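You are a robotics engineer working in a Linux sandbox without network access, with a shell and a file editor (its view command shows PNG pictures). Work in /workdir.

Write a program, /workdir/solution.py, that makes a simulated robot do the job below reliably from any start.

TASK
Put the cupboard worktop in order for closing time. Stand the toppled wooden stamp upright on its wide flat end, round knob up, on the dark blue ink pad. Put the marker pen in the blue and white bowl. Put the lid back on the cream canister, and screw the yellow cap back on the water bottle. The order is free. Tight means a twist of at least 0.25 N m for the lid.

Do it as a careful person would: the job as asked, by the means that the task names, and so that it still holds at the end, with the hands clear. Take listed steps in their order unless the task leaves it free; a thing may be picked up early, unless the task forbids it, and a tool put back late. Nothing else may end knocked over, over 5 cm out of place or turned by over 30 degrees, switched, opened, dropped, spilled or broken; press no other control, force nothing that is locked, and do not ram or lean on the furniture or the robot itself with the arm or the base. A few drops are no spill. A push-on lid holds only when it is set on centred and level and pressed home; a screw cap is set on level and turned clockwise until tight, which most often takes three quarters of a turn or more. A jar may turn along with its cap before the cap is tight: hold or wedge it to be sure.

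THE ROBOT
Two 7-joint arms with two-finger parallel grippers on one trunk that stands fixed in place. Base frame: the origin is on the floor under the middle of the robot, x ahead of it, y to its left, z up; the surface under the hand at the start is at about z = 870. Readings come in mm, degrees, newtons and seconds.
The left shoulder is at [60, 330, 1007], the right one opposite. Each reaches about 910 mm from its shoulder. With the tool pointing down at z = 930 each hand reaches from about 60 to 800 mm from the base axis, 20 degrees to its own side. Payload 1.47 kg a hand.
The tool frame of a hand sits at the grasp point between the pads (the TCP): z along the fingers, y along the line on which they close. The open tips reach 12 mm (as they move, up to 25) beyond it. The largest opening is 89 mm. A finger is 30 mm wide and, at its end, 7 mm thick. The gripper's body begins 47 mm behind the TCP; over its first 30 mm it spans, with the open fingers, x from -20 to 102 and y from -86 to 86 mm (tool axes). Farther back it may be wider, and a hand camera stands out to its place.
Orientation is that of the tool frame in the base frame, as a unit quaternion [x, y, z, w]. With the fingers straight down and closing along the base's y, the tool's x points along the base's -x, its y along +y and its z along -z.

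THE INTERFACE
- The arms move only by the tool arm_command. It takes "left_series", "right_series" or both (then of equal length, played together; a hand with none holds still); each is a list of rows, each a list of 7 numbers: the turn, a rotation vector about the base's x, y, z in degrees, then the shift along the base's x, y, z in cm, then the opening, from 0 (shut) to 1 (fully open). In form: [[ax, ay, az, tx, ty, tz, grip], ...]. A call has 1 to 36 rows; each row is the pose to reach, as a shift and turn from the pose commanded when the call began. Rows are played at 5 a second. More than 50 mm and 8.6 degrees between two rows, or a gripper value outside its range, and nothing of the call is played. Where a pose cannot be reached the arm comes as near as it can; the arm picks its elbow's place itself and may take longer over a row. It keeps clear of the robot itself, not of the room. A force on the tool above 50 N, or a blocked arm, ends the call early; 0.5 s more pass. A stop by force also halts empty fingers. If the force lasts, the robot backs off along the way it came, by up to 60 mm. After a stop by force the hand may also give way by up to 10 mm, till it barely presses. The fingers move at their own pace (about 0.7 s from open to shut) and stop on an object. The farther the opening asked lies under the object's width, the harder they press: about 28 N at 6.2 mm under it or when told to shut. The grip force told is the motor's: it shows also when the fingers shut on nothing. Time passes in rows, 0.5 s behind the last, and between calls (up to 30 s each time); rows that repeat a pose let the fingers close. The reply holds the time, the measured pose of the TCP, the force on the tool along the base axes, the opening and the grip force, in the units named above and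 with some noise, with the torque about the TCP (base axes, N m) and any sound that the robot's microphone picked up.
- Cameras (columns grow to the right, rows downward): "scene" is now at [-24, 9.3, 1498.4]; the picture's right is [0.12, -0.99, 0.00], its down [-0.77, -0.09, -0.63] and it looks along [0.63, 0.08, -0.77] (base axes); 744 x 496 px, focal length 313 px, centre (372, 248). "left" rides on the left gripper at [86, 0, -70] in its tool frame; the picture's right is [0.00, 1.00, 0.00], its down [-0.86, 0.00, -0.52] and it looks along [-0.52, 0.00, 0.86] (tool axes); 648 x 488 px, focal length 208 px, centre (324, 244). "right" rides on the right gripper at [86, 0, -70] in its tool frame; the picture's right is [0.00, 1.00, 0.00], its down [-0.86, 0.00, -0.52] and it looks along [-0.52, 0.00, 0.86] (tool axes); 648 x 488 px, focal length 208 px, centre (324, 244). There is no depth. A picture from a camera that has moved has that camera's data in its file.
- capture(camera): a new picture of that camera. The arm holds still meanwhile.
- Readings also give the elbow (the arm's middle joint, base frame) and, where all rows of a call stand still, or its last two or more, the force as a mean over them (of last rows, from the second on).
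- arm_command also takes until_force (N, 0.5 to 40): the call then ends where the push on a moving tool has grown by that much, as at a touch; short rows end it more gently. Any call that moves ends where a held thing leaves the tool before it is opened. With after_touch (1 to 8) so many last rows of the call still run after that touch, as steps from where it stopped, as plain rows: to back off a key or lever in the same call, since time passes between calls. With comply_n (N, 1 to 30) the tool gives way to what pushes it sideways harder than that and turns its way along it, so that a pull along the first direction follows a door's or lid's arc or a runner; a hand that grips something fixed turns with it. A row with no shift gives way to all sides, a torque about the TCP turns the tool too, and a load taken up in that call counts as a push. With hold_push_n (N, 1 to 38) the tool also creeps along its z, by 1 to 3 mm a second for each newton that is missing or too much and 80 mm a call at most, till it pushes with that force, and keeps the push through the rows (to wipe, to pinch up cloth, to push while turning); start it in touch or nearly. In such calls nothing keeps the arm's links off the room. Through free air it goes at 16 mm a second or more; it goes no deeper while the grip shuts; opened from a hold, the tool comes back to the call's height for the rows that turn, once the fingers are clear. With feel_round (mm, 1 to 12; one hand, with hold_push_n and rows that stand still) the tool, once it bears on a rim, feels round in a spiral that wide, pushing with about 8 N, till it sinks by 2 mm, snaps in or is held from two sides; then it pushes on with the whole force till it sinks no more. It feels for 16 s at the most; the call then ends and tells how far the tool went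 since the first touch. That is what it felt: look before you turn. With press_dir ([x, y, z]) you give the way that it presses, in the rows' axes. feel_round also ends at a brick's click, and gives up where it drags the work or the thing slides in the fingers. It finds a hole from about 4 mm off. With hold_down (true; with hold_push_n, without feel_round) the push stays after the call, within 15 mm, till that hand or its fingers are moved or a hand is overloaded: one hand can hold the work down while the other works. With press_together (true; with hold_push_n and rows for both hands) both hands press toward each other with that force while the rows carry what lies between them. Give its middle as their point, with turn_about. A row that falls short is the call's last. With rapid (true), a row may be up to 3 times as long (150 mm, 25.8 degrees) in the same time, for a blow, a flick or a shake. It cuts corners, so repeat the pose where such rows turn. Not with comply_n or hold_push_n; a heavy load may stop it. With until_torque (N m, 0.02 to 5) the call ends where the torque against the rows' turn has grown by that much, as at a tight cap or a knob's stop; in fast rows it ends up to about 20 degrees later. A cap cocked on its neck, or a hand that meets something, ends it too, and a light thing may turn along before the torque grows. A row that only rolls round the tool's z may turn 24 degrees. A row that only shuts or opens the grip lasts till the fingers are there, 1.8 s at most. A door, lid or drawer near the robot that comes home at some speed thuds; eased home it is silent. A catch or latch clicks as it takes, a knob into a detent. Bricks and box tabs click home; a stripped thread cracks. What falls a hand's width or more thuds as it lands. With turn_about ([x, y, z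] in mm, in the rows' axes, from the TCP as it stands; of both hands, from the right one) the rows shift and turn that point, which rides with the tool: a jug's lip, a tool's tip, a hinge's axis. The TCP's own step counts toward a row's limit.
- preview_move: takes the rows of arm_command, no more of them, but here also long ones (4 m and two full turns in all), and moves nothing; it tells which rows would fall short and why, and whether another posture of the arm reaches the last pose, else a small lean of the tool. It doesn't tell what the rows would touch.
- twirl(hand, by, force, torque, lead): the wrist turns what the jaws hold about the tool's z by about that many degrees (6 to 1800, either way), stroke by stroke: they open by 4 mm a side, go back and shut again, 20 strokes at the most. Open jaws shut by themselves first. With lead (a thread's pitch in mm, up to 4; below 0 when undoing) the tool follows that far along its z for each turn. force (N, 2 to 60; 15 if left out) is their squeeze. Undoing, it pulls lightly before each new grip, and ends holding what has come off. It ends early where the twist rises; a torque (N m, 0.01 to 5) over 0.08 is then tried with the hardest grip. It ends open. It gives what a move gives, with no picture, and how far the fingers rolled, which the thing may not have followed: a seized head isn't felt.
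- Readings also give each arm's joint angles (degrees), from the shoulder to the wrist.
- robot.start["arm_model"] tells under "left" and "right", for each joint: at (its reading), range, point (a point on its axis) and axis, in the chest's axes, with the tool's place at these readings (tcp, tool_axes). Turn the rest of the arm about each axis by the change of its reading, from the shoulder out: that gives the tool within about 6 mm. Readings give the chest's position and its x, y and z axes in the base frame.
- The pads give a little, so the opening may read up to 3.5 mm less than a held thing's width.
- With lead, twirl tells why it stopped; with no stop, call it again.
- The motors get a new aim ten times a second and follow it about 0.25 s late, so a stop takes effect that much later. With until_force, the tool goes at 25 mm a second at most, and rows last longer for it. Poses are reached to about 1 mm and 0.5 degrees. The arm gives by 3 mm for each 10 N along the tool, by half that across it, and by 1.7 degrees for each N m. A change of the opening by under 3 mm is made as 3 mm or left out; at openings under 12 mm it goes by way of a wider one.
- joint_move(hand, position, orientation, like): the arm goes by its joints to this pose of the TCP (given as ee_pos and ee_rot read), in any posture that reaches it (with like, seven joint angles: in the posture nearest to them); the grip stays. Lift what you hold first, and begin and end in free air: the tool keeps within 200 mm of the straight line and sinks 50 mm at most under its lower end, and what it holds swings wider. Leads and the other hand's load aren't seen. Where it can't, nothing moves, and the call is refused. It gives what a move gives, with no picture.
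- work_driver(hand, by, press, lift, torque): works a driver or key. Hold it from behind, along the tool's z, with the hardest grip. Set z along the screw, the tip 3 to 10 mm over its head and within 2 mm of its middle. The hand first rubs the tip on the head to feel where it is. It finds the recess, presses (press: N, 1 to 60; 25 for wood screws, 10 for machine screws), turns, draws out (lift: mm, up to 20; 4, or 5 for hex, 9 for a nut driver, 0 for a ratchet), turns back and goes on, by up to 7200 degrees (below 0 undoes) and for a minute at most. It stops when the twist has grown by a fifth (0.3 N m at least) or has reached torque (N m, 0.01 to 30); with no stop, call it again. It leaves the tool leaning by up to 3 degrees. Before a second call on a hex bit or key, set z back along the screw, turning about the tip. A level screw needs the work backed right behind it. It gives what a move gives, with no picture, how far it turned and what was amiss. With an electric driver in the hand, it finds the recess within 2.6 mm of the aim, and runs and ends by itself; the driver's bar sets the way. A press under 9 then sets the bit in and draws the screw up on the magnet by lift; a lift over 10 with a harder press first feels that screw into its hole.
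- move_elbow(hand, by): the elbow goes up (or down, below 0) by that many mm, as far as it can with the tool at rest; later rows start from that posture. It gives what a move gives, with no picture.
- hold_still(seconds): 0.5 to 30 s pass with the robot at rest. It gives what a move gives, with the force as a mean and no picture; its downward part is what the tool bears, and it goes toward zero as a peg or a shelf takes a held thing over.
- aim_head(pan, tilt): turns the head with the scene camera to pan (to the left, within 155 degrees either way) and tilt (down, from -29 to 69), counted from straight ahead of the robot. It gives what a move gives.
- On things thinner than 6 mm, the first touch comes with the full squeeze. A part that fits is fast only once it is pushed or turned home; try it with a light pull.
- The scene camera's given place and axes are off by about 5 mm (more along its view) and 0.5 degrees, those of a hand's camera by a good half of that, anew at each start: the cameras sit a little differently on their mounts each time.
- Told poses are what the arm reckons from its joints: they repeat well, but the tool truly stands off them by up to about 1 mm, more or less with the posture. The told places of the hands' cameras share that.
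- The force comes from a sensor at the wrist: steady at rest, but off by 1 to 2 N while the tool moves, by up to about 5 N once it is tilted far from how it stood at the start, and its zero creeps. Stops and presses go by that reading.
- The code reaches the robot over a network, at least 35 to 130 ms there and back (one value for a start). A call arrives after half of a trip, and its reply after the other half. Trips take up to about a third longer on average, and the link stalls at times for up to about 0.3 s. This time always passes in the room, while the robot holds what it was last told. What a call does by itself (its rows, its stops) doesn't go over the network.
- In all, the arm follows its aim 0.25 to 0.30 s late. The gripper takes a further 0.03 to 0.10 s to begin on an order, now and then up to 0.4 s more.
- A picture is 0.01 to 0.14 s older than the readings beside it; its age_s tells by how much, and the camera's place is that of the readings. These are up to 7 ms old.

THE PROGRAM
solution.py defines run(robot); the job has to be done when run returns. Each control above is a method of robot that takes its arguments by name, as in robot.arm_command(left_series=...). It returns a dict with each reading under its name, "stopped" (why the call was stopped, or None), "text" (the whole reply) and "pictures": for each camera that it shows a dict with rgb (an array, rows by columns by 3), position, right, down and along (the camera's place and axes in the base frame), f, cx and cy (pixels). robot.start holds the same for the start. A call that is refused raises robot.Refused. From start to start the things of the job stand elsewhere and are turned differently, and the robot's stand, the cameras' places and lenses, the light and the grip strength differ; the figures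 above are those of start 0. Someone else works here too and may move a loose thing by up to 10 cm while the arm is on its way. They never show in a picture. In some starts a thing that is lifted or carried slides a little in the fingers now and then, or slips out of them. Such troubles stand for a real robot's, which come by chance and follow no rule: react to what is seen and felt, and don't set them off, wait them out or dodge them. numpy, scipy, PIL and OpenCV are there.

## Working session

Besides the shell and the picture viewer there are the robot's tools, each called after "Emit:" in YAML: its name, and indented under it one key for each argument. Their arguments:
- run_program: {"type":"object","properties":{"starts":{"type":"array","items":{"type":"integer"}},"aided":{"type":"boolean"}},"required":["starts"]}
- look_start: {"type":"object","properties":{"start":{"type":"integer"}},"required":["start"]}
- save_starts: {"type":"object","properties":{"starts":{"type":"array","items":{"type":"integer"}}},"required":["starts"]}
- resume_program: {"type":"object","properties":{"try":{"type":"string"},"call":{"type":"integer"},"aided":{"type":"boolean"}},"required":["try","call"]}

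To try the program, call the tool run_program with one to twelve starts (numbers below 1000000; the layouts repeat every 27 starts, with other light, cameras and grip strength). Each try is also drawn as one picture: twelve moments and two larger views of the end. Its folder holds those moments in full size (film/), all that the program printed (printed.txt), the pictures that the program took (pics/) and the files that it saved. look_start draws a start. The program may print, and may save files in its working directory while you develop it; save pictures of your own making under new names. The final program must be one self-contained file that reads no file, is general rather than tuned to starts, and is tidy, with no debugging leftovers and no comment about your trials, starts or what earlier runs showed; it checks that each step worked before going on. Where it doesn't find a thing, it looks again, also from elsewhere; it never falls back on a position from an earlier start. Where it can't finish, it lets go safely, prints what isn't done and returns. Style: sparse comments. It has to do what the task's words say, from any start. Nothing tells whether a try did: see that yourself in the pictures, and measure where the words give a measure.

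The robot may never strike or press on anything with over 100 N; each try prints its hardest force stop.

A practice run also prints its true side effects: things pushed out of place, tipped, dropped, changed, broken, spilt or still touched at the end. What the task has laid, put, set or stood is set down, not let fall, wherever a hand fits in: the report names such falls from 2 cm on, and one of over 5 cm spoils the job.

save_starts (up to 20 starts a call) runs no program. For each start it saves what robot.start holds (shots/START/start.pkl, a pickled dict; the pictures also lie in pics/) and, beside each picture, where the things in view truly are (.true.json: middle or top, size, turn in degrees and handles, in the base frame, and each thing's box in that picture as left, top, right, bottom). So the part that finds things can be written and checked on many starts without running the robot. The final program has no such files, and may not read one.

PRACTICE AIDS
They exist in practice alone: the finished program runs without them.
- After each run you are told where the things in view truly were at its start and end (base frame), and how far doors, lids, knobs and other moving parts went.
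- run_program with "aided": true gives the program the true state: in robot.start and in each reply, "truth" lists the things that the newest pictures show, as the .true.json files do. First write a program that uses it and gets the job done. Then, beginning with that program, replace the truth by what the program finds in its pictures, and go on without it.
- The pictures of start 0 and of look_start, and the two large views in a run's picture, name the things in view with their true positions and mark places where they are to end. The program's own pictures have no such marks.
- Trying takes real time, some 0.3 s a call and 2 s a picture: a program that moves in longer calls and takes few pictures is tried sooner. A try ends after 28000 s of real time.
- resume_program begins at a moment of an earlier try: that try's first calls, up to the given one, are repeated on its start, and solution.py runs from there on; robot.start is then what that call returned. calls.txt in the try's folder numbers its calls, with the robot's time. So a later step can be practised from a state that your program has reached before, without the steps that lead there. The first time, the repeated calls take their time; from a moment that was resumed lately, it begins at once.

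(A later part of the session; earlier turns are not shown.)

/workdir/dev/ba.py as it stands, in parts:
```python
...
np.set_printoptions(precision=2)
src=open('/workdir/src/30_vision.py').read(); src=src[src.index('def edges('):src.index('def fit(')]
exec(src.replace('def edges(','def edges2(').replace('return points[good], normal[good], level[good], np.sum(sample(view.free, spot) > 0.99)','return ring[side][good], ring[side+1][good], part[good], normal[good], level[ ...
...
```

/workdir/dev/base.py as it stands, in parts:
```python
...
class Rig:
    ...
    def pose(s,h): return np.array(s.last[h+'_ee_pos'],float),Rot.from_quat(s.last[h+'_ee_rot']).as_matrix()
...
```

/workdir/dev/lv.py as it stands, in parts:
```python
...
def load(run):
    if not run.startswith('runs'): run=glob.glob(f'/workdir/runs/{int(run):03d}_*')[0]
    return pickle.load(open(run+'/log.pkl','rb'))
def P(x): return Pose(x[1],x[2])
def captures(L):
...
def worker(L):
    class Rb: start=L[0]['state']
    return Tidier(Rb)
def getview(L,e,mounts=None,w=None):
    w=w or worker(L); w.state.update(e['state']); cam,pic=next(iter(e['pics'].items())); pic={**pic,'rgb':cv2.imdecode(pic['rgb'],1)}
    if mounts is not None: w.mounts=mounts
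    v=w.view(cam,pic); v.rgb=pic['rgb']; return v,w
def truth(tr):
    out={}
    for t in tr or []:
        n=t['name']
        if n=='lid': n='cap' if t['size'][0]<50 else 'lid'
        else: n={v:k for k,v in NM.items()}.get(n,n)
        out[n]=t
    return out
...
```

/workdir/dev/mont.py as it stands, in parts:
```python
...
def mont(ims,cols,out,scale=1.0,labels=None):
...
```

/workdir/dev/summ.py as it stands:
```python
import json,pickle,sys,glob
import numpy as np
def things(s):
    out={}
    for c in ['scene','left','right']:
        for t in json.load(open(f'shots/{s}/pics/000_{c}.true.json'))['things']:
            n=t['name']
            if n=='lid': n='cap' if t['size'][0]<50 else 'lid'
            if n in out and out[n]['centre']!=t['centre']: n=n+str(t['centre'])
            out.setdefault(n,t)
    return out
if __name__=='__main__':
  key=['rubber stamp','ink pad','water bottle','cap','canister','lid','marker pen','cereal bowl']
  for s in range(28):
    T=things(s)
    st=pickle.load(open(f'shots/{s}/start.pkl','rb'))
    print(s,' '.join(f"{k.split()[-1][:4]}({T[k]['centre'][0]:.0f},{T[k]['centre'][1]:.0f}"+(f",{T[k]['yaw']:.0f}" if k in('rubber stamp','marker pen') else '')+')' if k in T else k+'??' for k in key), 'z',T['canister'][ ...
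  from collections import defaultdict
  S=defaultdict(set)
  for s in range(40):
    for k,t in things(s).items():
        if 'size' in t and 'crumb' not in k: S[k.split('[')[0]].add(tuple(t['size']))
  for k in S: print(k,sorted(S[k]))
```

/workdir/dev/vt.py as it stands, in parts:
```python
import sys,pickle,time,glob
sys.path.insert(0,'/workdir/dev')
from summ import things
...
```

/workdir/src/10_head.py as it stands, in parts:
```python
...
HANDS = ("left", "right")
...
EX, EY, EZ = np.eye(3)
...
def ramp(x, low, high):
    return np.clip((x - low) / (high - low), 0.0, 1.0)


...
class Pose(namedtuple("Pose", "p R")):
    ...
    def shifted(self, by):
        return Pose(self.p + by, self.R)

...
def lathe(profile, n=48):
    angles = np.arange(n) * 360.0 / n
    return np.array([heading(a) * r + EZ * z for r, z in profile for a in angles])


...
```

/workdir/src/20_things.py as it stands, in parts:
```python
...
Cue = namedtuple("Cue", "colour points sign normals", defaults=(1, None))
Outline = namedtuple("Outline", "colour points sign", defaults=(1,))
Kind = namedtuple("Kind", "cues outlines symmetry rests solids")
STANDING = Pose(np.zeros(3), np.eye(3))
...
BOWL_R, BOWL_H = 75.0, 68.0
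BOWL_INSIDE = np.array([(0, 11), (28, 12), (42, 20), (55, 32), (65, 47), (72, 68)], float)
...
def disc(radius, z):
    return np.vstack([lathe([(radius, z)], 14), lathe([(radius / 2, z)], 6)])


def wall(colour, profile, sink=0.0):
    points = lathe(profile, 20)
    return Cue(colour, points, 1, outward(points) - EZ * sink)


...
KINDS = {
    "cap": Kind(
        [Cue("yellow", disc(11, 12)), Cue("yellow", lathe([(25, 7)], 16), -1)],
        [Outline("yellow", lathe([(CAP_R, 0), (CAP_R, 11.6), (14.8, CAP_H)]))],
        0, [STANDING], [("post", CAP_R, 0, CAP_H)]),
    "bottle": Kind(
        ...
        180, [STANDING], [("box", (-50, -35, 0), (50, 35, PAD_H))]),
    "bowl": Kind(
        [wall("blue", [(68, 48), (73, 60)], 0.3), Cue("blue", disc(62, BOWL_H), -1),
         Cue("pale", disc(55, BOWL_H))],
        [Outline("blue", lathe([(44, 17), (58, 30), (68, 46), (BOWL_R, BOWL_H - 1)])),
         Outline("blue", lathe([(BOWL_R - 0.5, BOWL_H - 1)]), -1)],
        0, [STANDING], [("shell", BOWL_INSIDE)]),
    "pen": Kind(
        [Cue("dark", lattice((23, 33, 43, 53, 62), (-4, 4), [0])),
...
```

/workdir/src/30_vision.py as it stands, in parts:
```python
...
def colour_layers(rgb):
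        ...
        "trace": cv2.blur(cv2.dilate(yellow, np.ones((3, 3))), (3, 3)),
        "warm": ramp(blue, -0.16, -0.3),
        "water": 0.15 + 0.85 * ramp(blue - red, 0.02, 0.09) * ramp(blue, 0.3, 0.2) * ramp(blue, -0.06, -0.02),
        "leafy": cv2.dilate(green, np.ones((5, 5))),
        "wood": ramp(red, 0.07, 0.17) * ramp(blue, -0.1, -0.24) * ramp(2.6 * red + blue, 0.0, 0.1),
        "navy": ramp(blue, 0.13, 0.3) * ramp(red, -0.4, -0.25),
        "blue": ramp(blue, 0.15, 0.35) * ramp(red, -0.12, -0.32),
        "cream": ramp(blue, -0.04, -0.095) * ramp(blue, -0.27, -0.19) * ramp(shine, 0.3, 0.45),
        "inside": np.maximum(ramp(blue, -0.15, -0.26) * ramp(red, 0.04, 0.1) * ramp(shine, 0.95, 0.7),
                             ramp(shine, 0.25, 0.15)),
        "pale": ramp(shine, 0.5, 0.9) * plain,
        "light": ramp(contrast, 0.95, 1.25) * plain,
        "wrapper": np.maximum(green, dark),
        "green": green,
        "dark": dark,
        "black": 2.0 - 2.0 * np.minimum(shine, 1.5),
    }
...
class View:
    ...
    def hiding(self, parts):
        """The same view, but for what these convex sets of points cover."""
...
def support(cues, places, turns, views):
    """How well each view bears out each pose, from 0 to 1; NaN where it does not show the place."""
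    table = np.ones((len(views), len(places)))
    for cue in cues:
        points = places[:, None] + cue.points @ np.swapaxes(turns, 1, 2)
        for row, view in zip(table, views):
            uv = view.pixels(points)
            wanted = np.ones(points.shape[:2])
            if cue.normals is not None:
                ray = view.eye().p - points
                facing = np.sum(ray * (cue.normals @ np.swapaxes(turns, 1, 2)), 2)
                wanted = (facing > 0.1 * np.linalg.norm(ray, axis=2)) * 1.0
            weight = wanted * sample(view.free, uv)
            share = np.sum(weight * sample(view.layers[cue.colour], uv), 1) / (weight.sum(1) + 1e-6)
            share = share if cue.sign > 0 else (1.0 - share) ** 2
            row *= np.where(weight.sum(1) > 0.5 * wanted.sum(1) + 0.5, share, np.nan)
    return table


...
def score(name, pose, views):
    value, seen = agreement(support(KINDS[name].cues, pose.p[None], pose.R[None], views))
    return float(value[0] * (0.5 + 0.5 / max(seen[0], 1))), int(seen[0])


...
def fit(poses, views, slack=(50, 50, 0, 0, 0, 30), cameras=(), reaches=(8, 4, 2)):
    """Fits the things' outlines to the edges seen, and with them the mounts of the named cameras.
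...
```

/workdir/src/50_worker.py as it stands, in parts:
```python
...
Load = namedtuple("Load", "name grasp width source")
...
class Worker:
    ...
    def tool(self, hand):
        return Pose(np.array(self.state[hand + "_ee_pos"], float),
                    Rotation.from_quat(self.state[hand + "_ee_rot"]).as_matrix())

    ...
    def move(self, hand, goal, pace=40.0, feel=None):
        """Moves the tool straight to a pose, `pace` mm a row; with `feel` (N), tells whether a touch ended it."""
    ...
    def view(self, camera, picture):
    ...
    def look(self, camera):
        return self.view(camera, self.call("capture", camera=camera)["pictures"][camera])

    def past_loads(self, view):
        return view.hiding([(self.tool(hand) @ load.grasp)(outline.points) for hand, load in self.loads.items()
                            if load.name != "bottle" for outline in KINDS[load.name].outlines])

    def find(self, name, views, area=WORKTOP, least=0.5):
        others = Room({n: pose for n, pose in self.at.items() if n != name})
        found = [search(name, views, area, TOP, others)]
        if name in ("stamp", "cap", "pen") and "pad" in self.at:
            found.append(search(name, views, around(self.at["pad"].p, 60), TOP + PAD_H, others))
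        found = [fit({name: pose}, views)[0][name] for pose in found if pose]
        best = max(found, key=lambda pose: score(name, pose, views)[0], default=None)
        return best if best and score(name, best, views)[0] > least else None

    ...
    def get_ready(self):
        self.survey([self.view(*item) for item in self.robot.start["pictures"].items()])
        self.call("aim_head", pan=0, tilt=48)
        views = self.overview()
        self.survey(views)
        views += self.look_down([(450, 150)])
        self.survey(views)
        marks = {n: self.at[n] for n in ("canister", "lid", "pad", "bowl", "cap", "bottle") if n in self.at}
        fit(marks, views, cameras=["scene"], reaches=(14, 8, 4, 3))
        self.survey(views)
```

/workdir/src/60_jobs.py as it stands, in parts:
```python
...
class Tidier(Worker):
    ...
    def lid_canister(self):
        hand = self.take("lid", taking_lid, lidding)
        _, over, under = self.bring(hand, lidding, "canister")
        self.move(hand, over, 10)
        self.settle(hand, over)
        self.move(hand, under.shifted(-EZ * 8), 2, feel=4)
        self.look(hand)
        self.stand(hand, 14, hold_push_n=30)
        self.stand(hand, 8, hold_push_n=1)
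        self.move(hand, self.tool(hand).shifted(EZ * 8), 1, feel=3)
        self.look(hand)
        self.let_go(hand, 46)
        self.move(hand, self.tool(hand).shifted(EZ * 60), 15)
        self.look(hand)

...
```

```bash
cd /workdir; cat dev/log.py dev/lv.py dev/build.sh; python3 dev/lv.py 12 t 100 120
```

```text
# ---- development logging (not part of the final program)
import pickle as _pk, traceback as _tb, time as _tm
_real_run = run
_LOG = []
def _ev(kind, **kw): _LOG.append(dict(kind=kind, **kw))
def _plain(x):
    if isinstance(x, Pose): return ("pose", x.p.copy(), x.R.copy())
    if isinstance(x, Load): return ("load", x.name, _plain(x.grasp), x.width)
    if isinstance(x, dict): return {k: _plain(v) for k, v in x.items()}
    if isinstance(x, np.ndarray): return x.copy()
    return x
def _wrap(cls, name):
    inner = getattr(cls, name)
    def outer(self, *a, **k):
        _ev("in", fn=name, args=[x for x in a if isinstance(x, (str, int, float))])
        try:
            return inner(self, *a, **k)
        except Trouble as t:
            _ev("trouble", fn=name, text=str(t)); raise
        finally:
            _ev("out", fn=name, args=[x for x in a if isinstance(x, (str, int, float))], at=_plain(self.at), loads=_plain(self.loads), mounts=_plain(self.mounts))
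    setattr(cls, name, outer)
for _n in ("survey", "refresh", "locate", "measure_load", "get_ready", "close_on", "park", "approach", "take", "cap_bottle", "lid_canister", "put_pen_away", "stand_stamp", "recover", "choose_capping"):
    if hasattr(Tidier, _n): _wrap(Tidier, _n)
_call = Worker.call
def _logged(self, control, **a):
    r = _call(self, control, **a)
    rec = {k: v for k, v in r.items() if k != "pictures"}
    pics = {c: {**p, "rgb": cv2.imencode(".png", p["rgb"])[1]} for c, p in (r.get("pictures") or {}).items()}
    _ev("call", control=control, args={k: (v[-1], len(v)) if k.endswith("series") else v for k, v in a.items()}, reply=rec, pics=pics,
        state={k: v for k, v in self.state.items() if k.startswith(("left", "right"))}, cpu=_tm.process_time(),
        at=_plain(self.at), loads=_plain(self.loads), mounts=_plain(self.mounts))
    return r
Worker.call = _logged
def run(robot):
    _ev("start", state={k: v for k, v in robot.start.items()})
    try:
        _real_run(robot)
    except Exception:
        print(_tb.format_exc()[-1500:])
    finally:
        _pk.dump(_LOG, open("log.pkl", "wb"))
"""lv.py RUN [t|e|p idx...]  timeline / errors / pictures"""
from vt import *
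def load(run):
    if not run.startswith('runs'): run=glob.glob(f'/workdir/runs/{int(run):03d}_*')[0]
    return pickle.load(open(run+'/log.pkl','rb'))
def P(x): return Pose(x[1],x[2])
def captures(L):
    out=[]; n=0
    for i,e in enumerate(L):
        if e['kind']=='call':
            n+=1
            if e['pics']:
                nxt=next((x for x in L[i+1:] if x['kind']=='call' and not x['pics']),None) or [x for x in L if 'at' in x][-1]
                out.append((n,e,nxt))
    return out
def worker(L):
    class Rb: start=L[0]['state']
    return Tidier(Rb)
def getview(L,e,mounts=None,w=None):
    w=w or worker(L); w.state.update(e['state']); cam,pic=next(iter(e['pics'].items())); pic={**pic,'rgb':cv2.imdecode(pic['rgb'],1)}
    if mounts is not None: w.mounts=mounts
    v=w.view(cam,pic); v.rgb=pic['rgb']; return v,w
def truth(tr):
    out={}
    for t in tr or []:
        n=t['name']
        if n=='lid': n='cap' if t['size'][0]<50 else 'lid'
        else: n={v:k for k,v in NM.items()}.get(n,n)
        out[n]=t
    return out
MID={'cap':6.6,'bottle':106.5,'canister':67.5,'lid':22,'pad':6.5,'bowl':34,'pen':0,'stamp':39,'spray':135,'roll':26}
def timeline(L,lo=0,hi=9999):
    n=0; T={}; cpu=0
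    for e in L:
        if e['kind']=='call':
            n+=1; r=e['reply']; a=e['args']; T.update(truth(r.get('truth'))); dc=e['cpu']-cpu; cpu=e['cpu']; s=e['state']
            if not lo<=n<=hi: continue
            h=a.get('hand') or ('left' if 'left_series' in a else 'right' if 'right_series' in a else None)
            o=f"{n:3d} t{r.get('time',0):6.1f} "+(f'[cpu {dc:.0f}] ' if dc>1.5 else '')+e['control'][:7]+' '+a.get('camera','')
            if h:
                s=e['state']; o+=f"{h[0]} {s[h+'_ee_pos']} F{s[h+'_force']} op{s[h+'_opening']} "+' '.join(f'{k}={v}' for k,v in a.items() if k in('until_force','hold_push_n','feel_round','until_torque','by'))
            extra={k:v for k,v in r.items() if k not in('truth','text','time','taken') and not k.startswith(('left','right','chest','head','stopped'))}
            print(o,(r.get('stopped') or '')[:90],extra or '')
        elif lo<=n<=hi:
            if e['kind']=='trouble': print('      TROUBLE',e['fn'],e['text'])
            elif e['kind']=='in' and e['fn'] not in('locate','measure_load','refresh','survey'): print('   >',e['fn'],*e['args'])
            elif e['kind']=='out':
                def err(name,pose):
                    c=pose(EZ*MID[name]); return f"{name} {c}"+(f" err {c-np.array(T[name]['centre'])}" if name in T else '')
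                if e['fn']=='locate' and e['args'][0] in e['at']: print('      located',err(e['args'][0],P(e['at'][e['args'][0]])))
                if e['fn']=='measure_load' and e['args'][0] in e['loads']:
                    h=e['args'][0]; l=e['loads'][h]; g=P(l[2]); tool=Pose(np.array(s[h+'_ee_pos']),Rotation.from_quat(s[h+'_ee_rot']).as_matrix())
                    print('      load',g.p,Rotation.from_matrix(g.R).as_rotvec(degrees=True),err(l[1],tool@g),'lean %.1f'%(tool@g).lean,T.get(l[1],{}).get('tilt',''))
                if e['fn']=='get_ready':
                    for k,v in e['at'].items(): print('      ',err(k,P(v)))
                    print('      ',{k:np.round(v,2).tolist() for k,v in e['mounts'].items()})
def pictures(L,ix,scale=0.7,cols=3,plain=False):
    ims=[];tags=[]
    for n,e,nxt in captures(L):
        if n in ix or not ix:
            v,w=getview(L,e,nxt['mounts']); poses={k:P(x) for k,x in nxt['at'].items()}
            for h,l in nxt['loads'].items():
                if l[1]!='bottle': poses[l[1]]=w.tool(h)@P(l[2])
            ims.append(v.rgb if plain else overlay(v,poses)); tags.append(f'{n} {v.camera}')
    mont(ims,min(cols,len(ims)),'/tmp/m.png',scale,tags)
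if __name__=='__main__':
    L=load(sys.argv[1]); mode=sys.argv[2]; ix=[int(a) for a in sys.argv[3:]]
    if mode=='t': timeline(L,*ix)
    else: pictures(L,ix,1.0 if 0<len(ix)<=4 else 0.7,2 if 0<len(ix)<=4 else 3,mode=='r')
#!/bin/bash
# usage: build.sh [extra files...]
cd /workdir
python3 - "$@" <<'P'
import glob,sys
parts=[open(f).read().strip('\n') for f in sorted(glob.glob('src/*.py'))]
open('solution.py','w').write('\n\n\n'.join(parts)+'\n'+''.join(open(f).read() for f in sys.argv[1:]))
P
python3 -c "import ast;ast.parse(open('/workdir/solution.py').read())" && wc -l solution.py
100 t 176.9 arm_com r [447.6, -368.4, 965.7] F[0.1, -0.2, 0.0] op40.5   
101 t   0.0 capture right  
      located pen [ 448.4 -369.   879. ] err [ 0.4 -1.   0. ]
   > close_on right pen
102 t 178.0 arm_com r [448.5, -369.3, 966.0] F[0.1, -0.1, -0.1] op40.5   
103 t 179.4 arm_com r [448.1, -370.1, 925.8] F[0.0, -0.2, 0.1] op40.5   
104 t 181.8 arm_com r [448.0, -369.6, 895.8] F[0.2, -0.2, 0.2] op40.5 until_force=4  
105 t 182.7 arm_com r [448.1, -368.7, 897.2] F[0.3, 0.0, -0.2] op40.5   
106 t 184.1 arm_com r [448.1, -368.7, 897.1] F[0.2, -0.1, -0.1] op16.3   
107 t 185.7 arm_com r [448.0, -368.2, 931.6] F[0.2, -0.4, -0.2] op16.3   
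108 t   0.0 capture right  
      load [ 0.8 -0.7 17.7] [   0.5 -179.    -7.7] pen [ 448.9 -367.6  913.9] err [ 0.9 -0.6 -0.1] lean 5.0 0
   > approach right bowl
109 t 187.8 arm_com r [447.8, -367.3, 1006.7] F[0.3, -0.3, -0.2] op16.3   
110 t 192.0 arm_com r [704.7, -244.6, 1006.7] F[-1.0, -0.8, 0.3] op16.7   
111 t   0.0 capture right  
112 t   0.0 capture scene  
113 t   0.0 capture right  
      load [ 1.  -0.6 18.9] [   0.5 -178.7   10.6] pen [ 710.  -248.4  988.9] err [-0.   1.6  0.9] lean 25.9 23
      TROUBLE locate the bowl is not where it was
      located bowl [ 704.3 -239.5  904. ] err [ 0.3 -0.5  0. ]
      TROUBLE approach the bowl is not where it was
      TROUBLE put_pen_away the bowl is not where it was
```

View /workdir/start0/pics/000_scene.png

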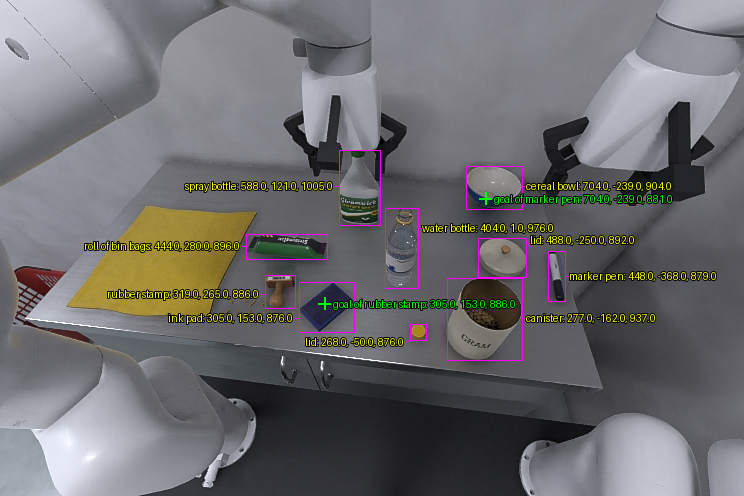

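```bash
cd /workdir; python3 dev/lv.py 12 p 108 111 112 113
```

```text
(no output)
```

View /tmp/m.png

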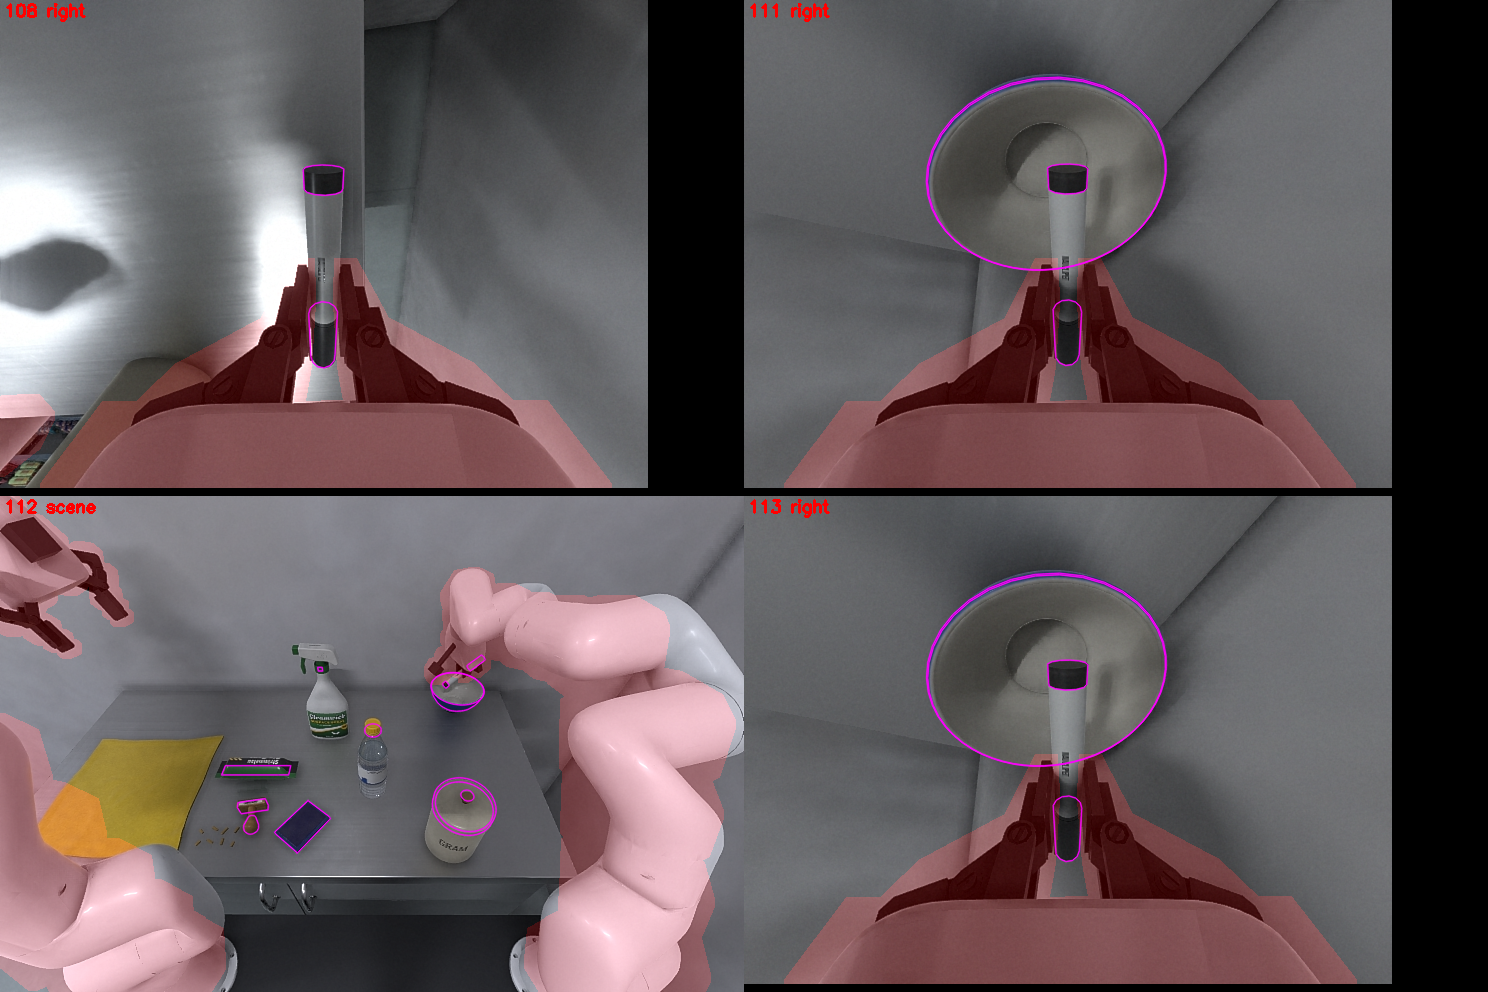

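```bash
cd /workdir/dev; cat > /tmp/a.py <<'E'
import sys; sys.path.insert(0,'/workdir/dev')
from lv import *
L=load('12')
for n,e,nxt in captures(L):
    if n==113:
        v,w=getview(L,e,nxt['mounts'])
        rgb=v.rgb; crop=rgb[50:300,160:450]
        im=cv2.GaussianBlur(rgb.astype(np.float32),(0,0),0.7)
        lg=np.log(im+6); b=lg[...,2]-lg[...,1]; r=lg[...,0]-lg[...,1]
        b0=np.median(b); r0=np.median(r)
        f=lambda x:np.repeat(np.clip(128+x*900,0,255).astype(np.uint8)[50:300,160:450,None],3,2)
        g=lambda x:np.repeat(np.clip(x*255,0,255).astype(np.uint8)[50:300,160:450,None],3,2)
        mont([crop,f(b-b0),f(r-r0),g(v.layers['blue']),g(v.layers['cream']),g(v.layers['pale'])],3,'/tmp/m.png',1.8,['rgb','b','r','blue','cream','pale'])
E
python3 /tmp/a.py; cat vt.py | head -60; cat mont.py
```

```text
import sys,pickle,time,glob
sys.path.insert(0,'/workdir/dev')
from summ import things
from mont import mont
for f in sorted(glob.glob('/workdir/src/[1-6]*.py')): exec(compile(open(f).read(),f,'exec'))
np.set_printoptions(precision=1,suppress=True,linewidth=170)
NM={'cap':'cap','bottle':'water bottle','canister':'canister','lid':'lid','pad':'ink pad','bowl':'cereal bowl','pen':'marker pen','stamp':'rubber stamp','spray':'spray bottle','roll':'roll of bin bags'}
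CEN={'stamp':[0,0,39]}
def mkview(cam,pic,read,mount=None):
    parts=[]
    if cam!='scene':
        tool=Pose(np.array(read[cam+'_ee_pos']),Rotation.from_quat(read[cam+'_ee_rot']).as_matrix())
        parts=[tool(p) for p in gripper_parts(read[cam+'_opening'])]
    v=View(cam,pic,np.zeros(6) if mount is None else mount).hiding(parts); v.rgb=pic['rgb']; return v
def overlay(v,poses,s=1,crop=None):
    im=v.rgb.copy(); im[v.free<.5,0]=np.minimum(255,im[v.free<.5,0].astype(int)+50)
    im=cv2.resize(im,None,fx=s,fy=s,interpolation=cv2.INTER_CUBIC)
    for n,p in poses.items():
        if p is None: continue
        for pts in [o.points for o in KINDS[n].outlines] or [KINDS[n].cues[0].points]:
            uv=v.pixels(p(pts))
            if np.isfinite(uv).all(): cv2.polylines(im,[cv2.convexHull(((uv*s-.5)*16).astype(np.int32))],True,(255,0,255),1,cv2.LINE_AA,4)
    if crop is not None:
        c=(v.pixels(crop[0])*s).astype(int); r=crop[1]*s; im=np.pad(im,((r,r),(r,r),(0,0)))[c[1]:c[1]+2*r,c[0]:c[0]+2*r]
    return im
if __name__=='__main__':
    names=sys.argv[1].split(',') if sys.argv[1]!='all' else list(KINDS)
    ss=[int(a) for a in sys.argv[2:]] or range(40); res={n:[] for n in names}; tt={n:0 for n in names}; ims=[]
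    for s in ss:
        st=pickle.load(open(f'/workdir/shots/{s}/start.pkl','rb')); T=things(s)
        V=[mkview(c,p,st) for c,p in st['pictures'].items()]; P={}
        for n in names:
            t0=time.time(); p=search(n,V,(190,880,-520,460),TOP,Room({})); tt[n]+=time.time()-t0; P[n]=p
            if p is None: print(s,n,'none'); continue
            sc=score(n,p,V)[0]; q=0
            if KINDS[n].outlines: pp,q=fit({n:p},V); p=pp[n]; q=q[n]; P[n]=p
            if NM[n] in T:
                e=apart(p(CEN.get(n,[0,0,0])),T[NM[n]]['centre']); ye=wrap(bearing(p.R[:,0])-T[NM[n]]['yaw']) if KINDS[n].symmetry else 0
                ye=(ye+90)%180-90
                if e>12 or abs(ye)>12: print(s,n,'err',round(e),round(ye),p.p,T[NM[n]]['centre'],round(sc,2),support(KINDS[n].cues,p.p[None],p.R[None],V).T*100)
                res[n].append([e,abs(ye),sc*100,q*100])
            else: res[n].append([0,0,sc*100,q*100]); print(s,n,'(no truth)',p.p,round(sc,2)) if sc<.4 else 0
        ims+=[overlay(v,P) for v in V]
    for n in names: r=np.array(res[n]); print(n.ljust(9),'t %.2f'%(tt[n]/len(ss)),'err,yaw,score,q: min',r.min(0),'med',np.median(r,0),'max',r.max(0))
    mont(ims[:6],3,'/tmp/m.png',0.85)
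import pickle,sys,cv2,numpy as np
def mont(ims,cols,out,scale=1.0,labels=None):
    ims=[cv2.resize(i,None,fx=scale,fy=scale,interpolation=cv2.INTER_AREA if scale<1 else cv2.INTER_CUBIC) if scale!=1 else i.copy() for i in ims]
    h=max(i.shape[0] for i in ims);w=max(i.shape[1] for i in ims)
    rows=(len(ims)+cols-1)//cols
    M=np.zeros((rows*h,cols*w,3),np.uint8)
    for k,i in enumerate(ims):
        i=np.ascontiguousarray(i)
        if labels: cv2.putText(i,str(labels[k]),(4,16),0,0.55,(255,0,0),2)
        M[k//cols*h:k//cols*h+i.shape[0],k%cols*w:k%cols*w+i.shape[1]]=i
    cv2.imwrite(out,M[...,::-1])
if __name__=='__main__':
    cam=sys.argv[1]; ss=[int(a) for a in sys.argv[2:]]
    ims=[pickle.load(open(f'shots/{s}/start.pkl','rb'))['pictures'][cam]['rgb'] for s in ss]
    if cam=='scene': ims=[i[90:400,100:660] for i in ims]
    mont(ims,3,'/tmp/m.png',1 if cam=='scene' else 0.85,ss)
```

View /tmp/m.png

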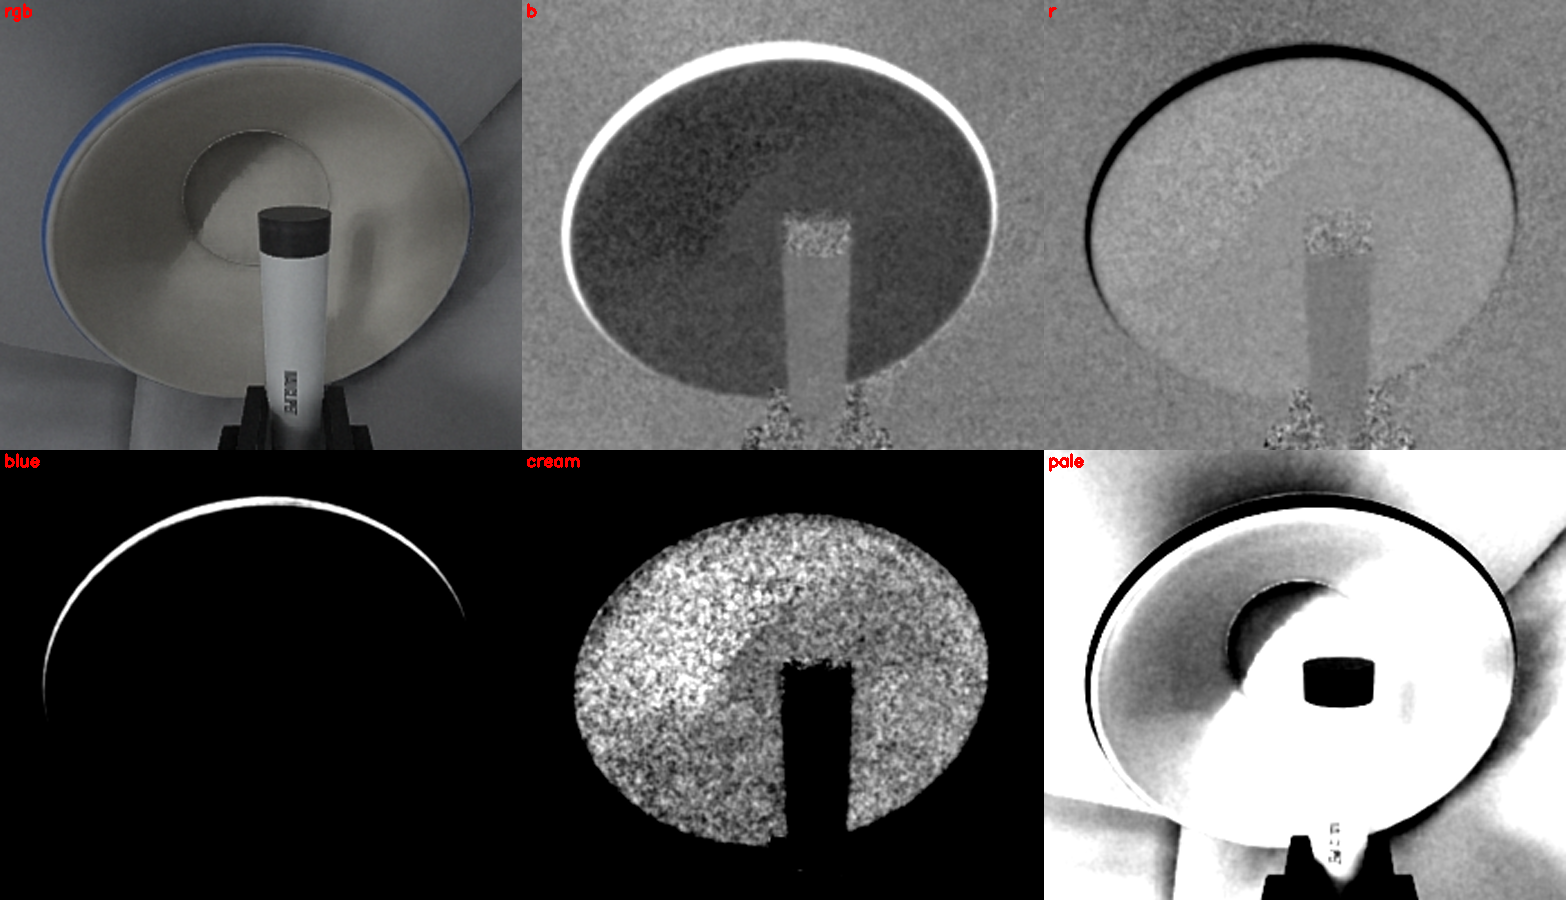

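```bash
cd /workdir; python3 dev/vt.py bowl 2>&1 | tail -5
python3 - <<'E'
import re
p='/workdir/src/20_things.py'; s=open(p).read()
old=s[s.index('    "bowl": Kind('):s.index('    "pen": Kind(')]
new='''    "bowl": Kind(
        [Cue("ivory", disc(55, BOWL_H)), Cue("ivory", lathe([(86, BOWL_H)], 20), -1),
         wall("blue", [(68, 48), (73, 60)], 0.8)],
        [Outline("ivory", lathe([(73, BOWL_H - 0.5)]))],
        0, [STANDING], [("shell", BOWL_INSIDE)]),
'''
s=s.replace(old,new); open(p,'w').write(s)
p='/workdir/src/30_vision.py'; s=open(p).read()
s=s.replace('''        "inside": np''','''        "ivory": ramp(cv2.GaussianBlur(blue, (0, 0), 0.8), -0.012, -0.052) * ramp(blue, -0.27, -0.19),
        "inside": np''')
s=s.replace('''            row *= np.where(weight.sum(1) > 0.5 * wanted.sum(1) + 0.5, share, np.nan)''','''            row *= np.where(weight.sum(1) > 0.5 * wanted.sum(1), share, np.where(wanted.any(1), np.nan, 1.0))''')
open(p,'w').write(s)
E
python3 dev/vt.py bowl 2>&1 | tail -25
```

```text
bowl      t 0.18 err,yaw,score,q: min [ 0.4  0.  43.4  7. ] med [ 5.6  0.  72.7 19.9] max [11.7  0.  89.4 29.8]
3 bowl err 432 0 [ 392.5 -356.4  870. ] [799.0, -210.0, 904.0] 0.67 [[43.8 42.5 34.3]]
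4 bowl err 15 0 [750.8 -84.1 870. ] [737.0, -90.0, 904.0] 0.84 [[98.6  3.9  nan]]
5 bowl err 247 0 [ 517.5 -118.3  870. ] [696.0, 52.0, 904.0] 0.7 [[60.2 56.4 25.3]]
6 bowl err 413 0 [ 296.  -136.1  870. ] [702.0, -63.0, 904.0] 0.67 [[39.8 14.8 37.7]]
9 bowl err 15 0 [818.2 -68.4 870. ] [803.0, -69.0, 904.0] 0.94 [[100.   47.6  44.8]]
15 bowl err 14 0 [761.4  -9.  870. ] [747.0, -10.0, 904.0] 0.95 [[81.1 46.5 71.8]]
16 bowl err 15 0 [676.4  12.2 870. ] [661.0, 14.0, 904.0] 0.94 [[ 3.9  nan 99.4]]
25 bowl err 12 0 [774.1 -47.6 870. ] [763.0, -53.0, 904.0] 0.76 [[35.  73.  43.7]]
30 bowl err 420 0 [ 400.7 -344.   870. ] [799.0, -210.0, 904.0] 0.63 [[37.5 34.3 32.9]]
32 bowl err 232 0 [ 527.7 -107.3  870. ] [696.0, 52.0, 904.0] 0.77 [[61.7 53.8 50.7]]
33 bowl err 443 0 [ 264.  -128.3  870. ] [702.0, -63.0, 904.0] 0.68 [[50.9 36.3 47.5]]
bowl      t 0.18 err,yaw,score,q: min [ 0.9  0.  63.1  5.5] med [ 7.6  0.  92.1 59.6] max [442.8   0.  100.   77.5]
```

```bash
cd /workdir; python3 - <<'E'
p='/workdir/src/20_things.py'; s=open(p).read()
old=s[s.index('    "bowl": Kind('):s.index('    "pen": Kind(')]
new='''    "bowl": Kind(
        [wall("blue", [(68, 48), (73, 60)], 0.6), Cue("ivory", disc(55, BOWL_H)),
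         Cue("ivory", lathe([(88, BOWL_H)], 20), -1)],
        [Outline("blue", lathe([(44, 17), (58, 30), (68, 46), (BOWL_R, BOWL_H - 1)])),
         Outline("ivory", lathe([(73, BOWL_H - 0.5)]))],
        0, [STANDING], [("shell", BOWL_INSIDE)]),
'''
s=s.replace(old,new); open(p,'w').write(s)
p='/workdir/src/30_vision.py'; s=open(p).read()
s=s.replace('np.nan, 1.0))','np.nan, 0.35))')
open(p,'w').write(s)
E
python3 dev/vt.py bowl,bottle 2>&1 | tail -25; cat dev/cu.py
```

```text
3 bowl err 13 0 [ 811.9 -212.4  870. ] [799.0, -210.0, 904.0] 0.59 [[44.1 10.4  nan]]
4 bowl err 14 0 [748.9 -83.2 870. ] [737.0, -90.0, 904.0] 0.79 [[98.   6.2  nan]]
9 bowl err 14 0 [817.2 -67.6 870. ] [803.0, -69.0, 904.0] 0.9 [[98.7 40.7 46.7]]
15 bowl err 12 0 [759.3  -8.7 870. ] [747.0, -10.0, 904.0] 0.9 [[86.7 50.8 68.7]]
16 bowl err 13 0 [674.4  12.5 870. ] [661.0, 14.0, 904.0] 0.8 [[14.8  nan 67. ]]
25 bottle err 23 0 [613.5  79.2 870. ] [591.0, 75.0, 976.0] 0.41 [[43.4  nan  2.3]]
39 bottle err 14 0 [621.2 265.7 870. ] [635.0, 263.0, 976.0] 0.3 [[13.1  1.3  4.3]]
bowl      t 0.19 err,yaw,score,q: min [ 1.1  0.  46.8 20.6] med [ 6.4  0.  83.5 38.2] max [14.3  0.  97.  49.1]
bottle    t 0.16 err,yaw,score,q: min [ 1.5  0.  30.4  3. ] med [ 4.   0.  66.1 35.6] max [22.9  0.  81.5 62.3]
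from lv import *
def closeups(run,name,maxd=260):
    L=load(run); out=[]; caps=captures(L); w=worker(L); w.calibrated=set(HANDS)
    T={}
    for e in L:
        if e['kind']=='call': T.update(truth(e['reply'].get('truth')))
    for n,e,nxt in caps:
        cam=next(iter(e['pics']))
        if cam=='scene' or name not in nxt['at']: continue
        pose=P(nxt['at'][name]); c=pose(KINDS[name].outlines[0].points.mean(0))
        if np.linalg.norm(np.array(e['pics'][cam]['position'])-c)>maxd: continue
        v,_=getview(L,e,nxt['mounts'],w); uv=v.pixels(c)
        if not (80<uv[0]<570 and 30<uv[1]<330): continue
        out.append((n,v,pose,T.get(name),c,w.tool(cam)))
    return out
if __name__=='__main__':
    ims=[];tags=[]
    for run in sys.argv[2:]:
      for name in sys.argv[1].split(','):
        for n,v,pose,t,c,tool in closeups(run,name,200):
            p,q=fit({name:pose},[v],(30,30,4,6,6,30) if name=='stamp' else (30,30,0,0,0,30)); p=p[name]
            size={'cap':22,'bottle':26,'lid':70,'canister':70,'pen':85,'pad':75,'stamp':65,'bowl':100}[name]
            r=int(size*v.focal/((c-v.told.p)@v.told.R[:,2])); k=max(2,int(200/r))
            ims.append(cv2.resize(overlay(v,{name:p},k,(c,r)),(380,380),interpolation=cv2.INTER_AREA)); 
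            e=(p(EZ*MID[name])-t['centre']); tags.append(f"{n} q{q[name]:.2f} s{score(name,p,[v])[0]:.2f}")
            print(run[-3:],name,tags[-1],'err',e,'tool',e@tool.R,support(KINDS[name].cues,p.p[None],p.R[None],[v]).T)
    mont(ims[:16],4,'/tmp/m.png',1,tags)
```

```bash
cd /workdir/dev; python3 - <<'E'
p='/workdir/src/50_worker.py'; s=open(p).read()
old=s[s.index('        return view.hiding([(self.tool(hand) @ load.grasp)'):s.index('    def find(')]
new='''        return view.hiding([(self.tool(hand) @ load.grasp)(np.vstack([o.points for o in KINDS[load.name].outlines]))
                            for hand, load in self.loads.items() if load.name != "bottle"])

'''
s=s.replace(old,new).replace('("canister", "lid", "pad", "bowl", "cap", "bottle")','("canister", "lid", "pad", "cap", "bottle")'); open(p,'w').write(s)
E
cat > /tmp/a.py <<'E'
import sys; sys.path.insert(0,'/workdir/dev')
from lv import *
for run in ['12','runs/008_start0','runs/008_start8','runs/008_start21']:
  L=load(run if run=='12' else run) if run=='12' else pickle.load(open('/workdir/'+run+'/log.pkl','rb'))
  T={}
  for e in L:
    if e['kind']=='call': T.update(truth(e['reply'].get('truth')))
  w=worker(L); w.calibrated=set(HANDS)
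  for n,e,nxt in captures(L):
    if 'bowl' not in nxt['at']: continue
    v,w=getview(L,e,nxt['mounts'],w); pose=P(nxt['at']['bowl'])
    w.loads={h:Load(l[1],P(l[2]),l[3],None) for h,l in e['loads'].items()}
    v=w.past_loads(v)
    sc=score('bowl',pose,[v]); d=np.linalg.norm(v.told.p-pose.p)
    if sc[1] and d<480:
        p,q=fit({'bowl':pose},[v],(30,30,0,0,0,30))
        print(run,n,v.camera,int(d),np.round(sc[0],2),np.round(q['bowl'],2),p['bowl'].p[:2]-T['bowl']['centre'][:2])
E
python3 /tmp/a.py
```

```text
12 111 right 197 0.59 0.61 [ 0.7 -0.5]
12 113 right 197 0.59 0.63 [ 0.7 -0.4]
runs/008_start8 17 right 463 0.93 0.58 [0.1 3.7]
runs/008_start8 20 right 474 0.93 0.63 [1.5 3.1]
runs/008_start8 64 right 441 0.97 0.36 [-0.1 -1.4]
runs/008_start8 67 right 434 0.59 0.43 [0.2 1.7]
runs/008_start8 75 left 441 1.0 0.53 [ 2.1 -3. ]
runs/008_start8 114 left 402 0.98 0.71 [ 3.7 -5.4]
runs/008_start8 116 left 363 0.99 0.74 [ 4.2 -3.9]
runs/008_start21 98 left 465 0.92 0.61 [ 3.1 -7.5]
```

```bash
cd /workdir; python3 - <<'E'
p='/workdir/src/60_jobs.py'; s=open(p).read()
s=s.replace('''        self.move(hand, self.tool(hand).shifted(EZ * 8), 1, feel=3)
        self.look(hand)
''','')
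open(p,'w').write(s)
E
dev/build.sh dev/log.py
```

```text
1387 solution.py
```

Emit:
run_program:
  starts: [0,8]
  aided: true

```text
start 0: the program ran to its end; ended at 235 s after 129 calls; force stops 0; side effects: none; picture: runs/013_start0/film.png
truly, at the start (base frame, mm): rubber stamp middle [319.0, 265.0, 886.0], turned 100.0 degrees; ink pad middle [305.0, 153.0, 876.0], turned -38.0 degrees; water bottle middle [404.0, 1.0, 976.0], turned 59.0 degrees; canister middle [277.0, -162.0, 937.0], turned -107.0 degrees; marker pen middle [448.0, -368.0, 879.0], turned 174.0 degrees; cereal bowl middle [704.0, -239.0, 904.0], turned -23.0 degrees; spray bottle trigger middle [588.0, 157.0, 1095.0], turned to -0.0 degrees (shut 0.0, open 20.0); spray bottle middle [588.0, 121.0, 1005.0], turned -90.0 degrees; roll of bin bags middle [444.0, 280.0, 896.0], turned 90.0 degrees; lid middle [268.0, -50.0, 876.0], turned 90.0 degrees; lid middle [488.0, -250.0, 892.0], turned 90.0 degrees; sev crumb middle [296.0, 294.0, 872.0], turned 157.0 degrees; sev crumb middle [264.0, 294.0, 872.0], turned 168.0 degrees; sev crumb middle [293.0, 320.0, 872.0], turned 149.0 degrees; sev crumb middle [269.0, 318.0, 872.0], turned 180.0 degrees; sev crumb middle [298.0, 342.0, 872.0], turned -117.0 degrees
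truly, at the end (base frame, mm): rubber stamp middle [319.0, 265.0, 886.0], turned 100.0 degrees; ink pad middle [305.0, 153.0, 876.0], turned -38.0 degrees; water bottle middle [404.0, 2.0, 976.0], turned 55.0 degrees; canister middle [279.0, -164.0, 937.0], turned -108.0 degrees; marker pen middle [713.0, -259.0, 919.0], turned -61.0 degrees; cereal bowl middle [704.0, -239.0, 904.0], turned -23.0 degrees; sev crumb middle [264.0, 294.0, 872.0], turned 168.0 degrees; sev crumb middle [296.0, 294.0, 872.0], turned 157.0 degrees; sev crumb middle [269.0, 318.0, 872.0], turned 180.0 degrees; sev crumb middle [293.0, 320.0, 872.0], turned 149.0 degrees; sev crumb middle [270.0, 343.0, 872.0], turned -114.0 degrees; sev crumb middle [298.0, 342.0, 872.0], turned -117.0 degrees; sev crumb middle [266.0, 367.0, 872.0], turned 147.0 degrees; sev crumb middle [292.0, 369.0, 872.0], turned -129.0 degrees; roll of bin bags middle [444.0, 280.0, 896.0], turned 90.0 degrees; lid middle [404.0, 2.0, 1080.0], turned -14.0 degrees
truly, parts that move: spray bottle trigger turns from 0 (shut) to 20 (open) degrees: -0 at the start, -0 to -0 on the way, -0 at the end; right store cupboard door turns from 0 (shut) to 108 (open) degrees: 0 at the start, 0 to 0 on the way, 0 at the end
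Traceback (most recent call last):
  File "solution.py", line 1383, in run
    _real_run(robot)
    ~~~~~~~~~^^^^^^^
  File "solution.py", line 1341, in run
    job()
    ~~~^^
  File "solution.py", line 1362, in outer
    return inner(self, *a, **k)
  File "solution.py", line 1325, in stand_stamp
    hand = self.take("stamp", taking_stamp, standing_stamp)
  File "solution.py", line 1362, in outer
    return inner(self, *a, **k)
  File "solution.py", line 1218, in take
    route = self.approach(hand, name, lambda: taking(self.at),
  File "solution.py", line 1362, in outer
    return inner(self, *a, **k)
  File "solution.py", line 1169, in approach
    self.move(hand, way.lead[2], 24)
    ~~~~~~~~~^^^^^^^^^^^^^^^^^^^^^^^
  File "solution.py", line 983, in move
    raise Trouble(f"the {hand} hand fell short of its goal")
<run_path>.Trouble: the right hand fell short of its goal

start 8: the program ran to its end; ended at 83 s after 46 calls; force stops 0; side effects: water is still touched; water/cap is still touched; picture: runs/013_start8/film.png
truly, at the start (base frame, mm): rubber stamp middle [423.0, 263.0, 886.0], turned 105.0 degrees; ink pad middle [396.0, 200.0, 876.0], turned 6.0 degrees; water bottle middle [387.0, 53.0, 976.0], turned -58.0 degrees; canister middle [426.0, -306.0, 937.0], turned -148.0 degrees; marker pen middle [447.0, -113.0, 879.0], turned -90.0 degrees; cereal bowl middle [644.0, -27.0, 904.0], turned -92.0 degrees; spray bottle trigger middle [674.0, 157.0, 1095.0], turned to -0.0 degrees (shut 0.0, open 20.0); lid middle [354.0, -50.0, 876.0], turned 90.0 degrees; spray bottle middle [674.0, 121.0, 1005.0], turned -90.0 degrees; roll of bin bags middle [544.0, 280.0, 896.0], turned 90.0 degrees; lid middle [574.0, -250.0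, 892.0], turned 90.0 degrees
truly, at the end (base frame, mm): rubber stamp middle [423.0, 263.0, 886.0], turned 105.0 degrees; ink pad middle [396.0, 200.0, 876.0], turned 6.0 degrees; water bottle middle [386.0, 53.0, 976.0], turned -58.0 degrees; canister middle [426.0, -306.0, 937.0], turned -148.0 degrees; marker pen middle [447.0, -113.0, 879.0], turned -90.0 degrees; cereal bowl middle [644.0, -27.0, 904.0], turned -92.0 degrees; lid middle [379.0, 25.0, 1132.0], turned -120.0 degrees; roll of bin bags middle [544.0, 280.0, 896.0], turned 90.0 degrees; spray bottle middle [674.0, 121.0, 1005.0], turned -90.0 degrees; lid middle [574.0, -250.0, 892.0], turned 90.0 degrees
truly, parts that move: spray bottle trigger turns from 0 (shut) to 20 (open) degrees: -0 at the start, -0 to -0 on the way, -0 at the end; right store cupboard door turns from 0 (shut) to 108 (open) degrees: 0 at the start, 0 to 0 on the way, 0 at the end
Traceback (most recent call last):
  File "solution.py", line 1383, in run
    _real_run(robot)
    ~~~~~~~~~^^^^^^^
  File "solution.py", line 1341, in run
    job()
    ~~~^^
  File "solution.py", line 1362, in outer
    return inner(self, *a, **k)
  File "solution.py", line 1286, in cap_bottle
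    _, over, under = self.bring(hand, capping, "bottle")
                     ~~~~~~~~~~^^^^^^^^^^^^^^^^^^^^^^^^^
  File "solution.py", line 1227, in bring
    return self.approach(hand, target, lambda: placing(self.at, self.loads[hand].grasp))
           ~~~~~~~~~~~~~^^^^^^^^^^^^^^^^^^^^^^^^^^^^^^^^^^^^^^^^^^^^^^^^^^^^^^^^^^^^^^^^
  File "solution.py", line 1362, in outer
    return inner(self, *a, **k)
  File "solution.py", line 1176, in approach
    self.locate(name, views)
    ~~~~~~~~~~~^^^^^^^^^^^^^
  File "solution.py", line 1362, in outer
    return inner(self, *a, **k)
  File "solution.py", line 1113, in locate
    raise Trouble(f"the {name} is not where it was")
<run_path>.Trouble: the bottle is not where it was
```

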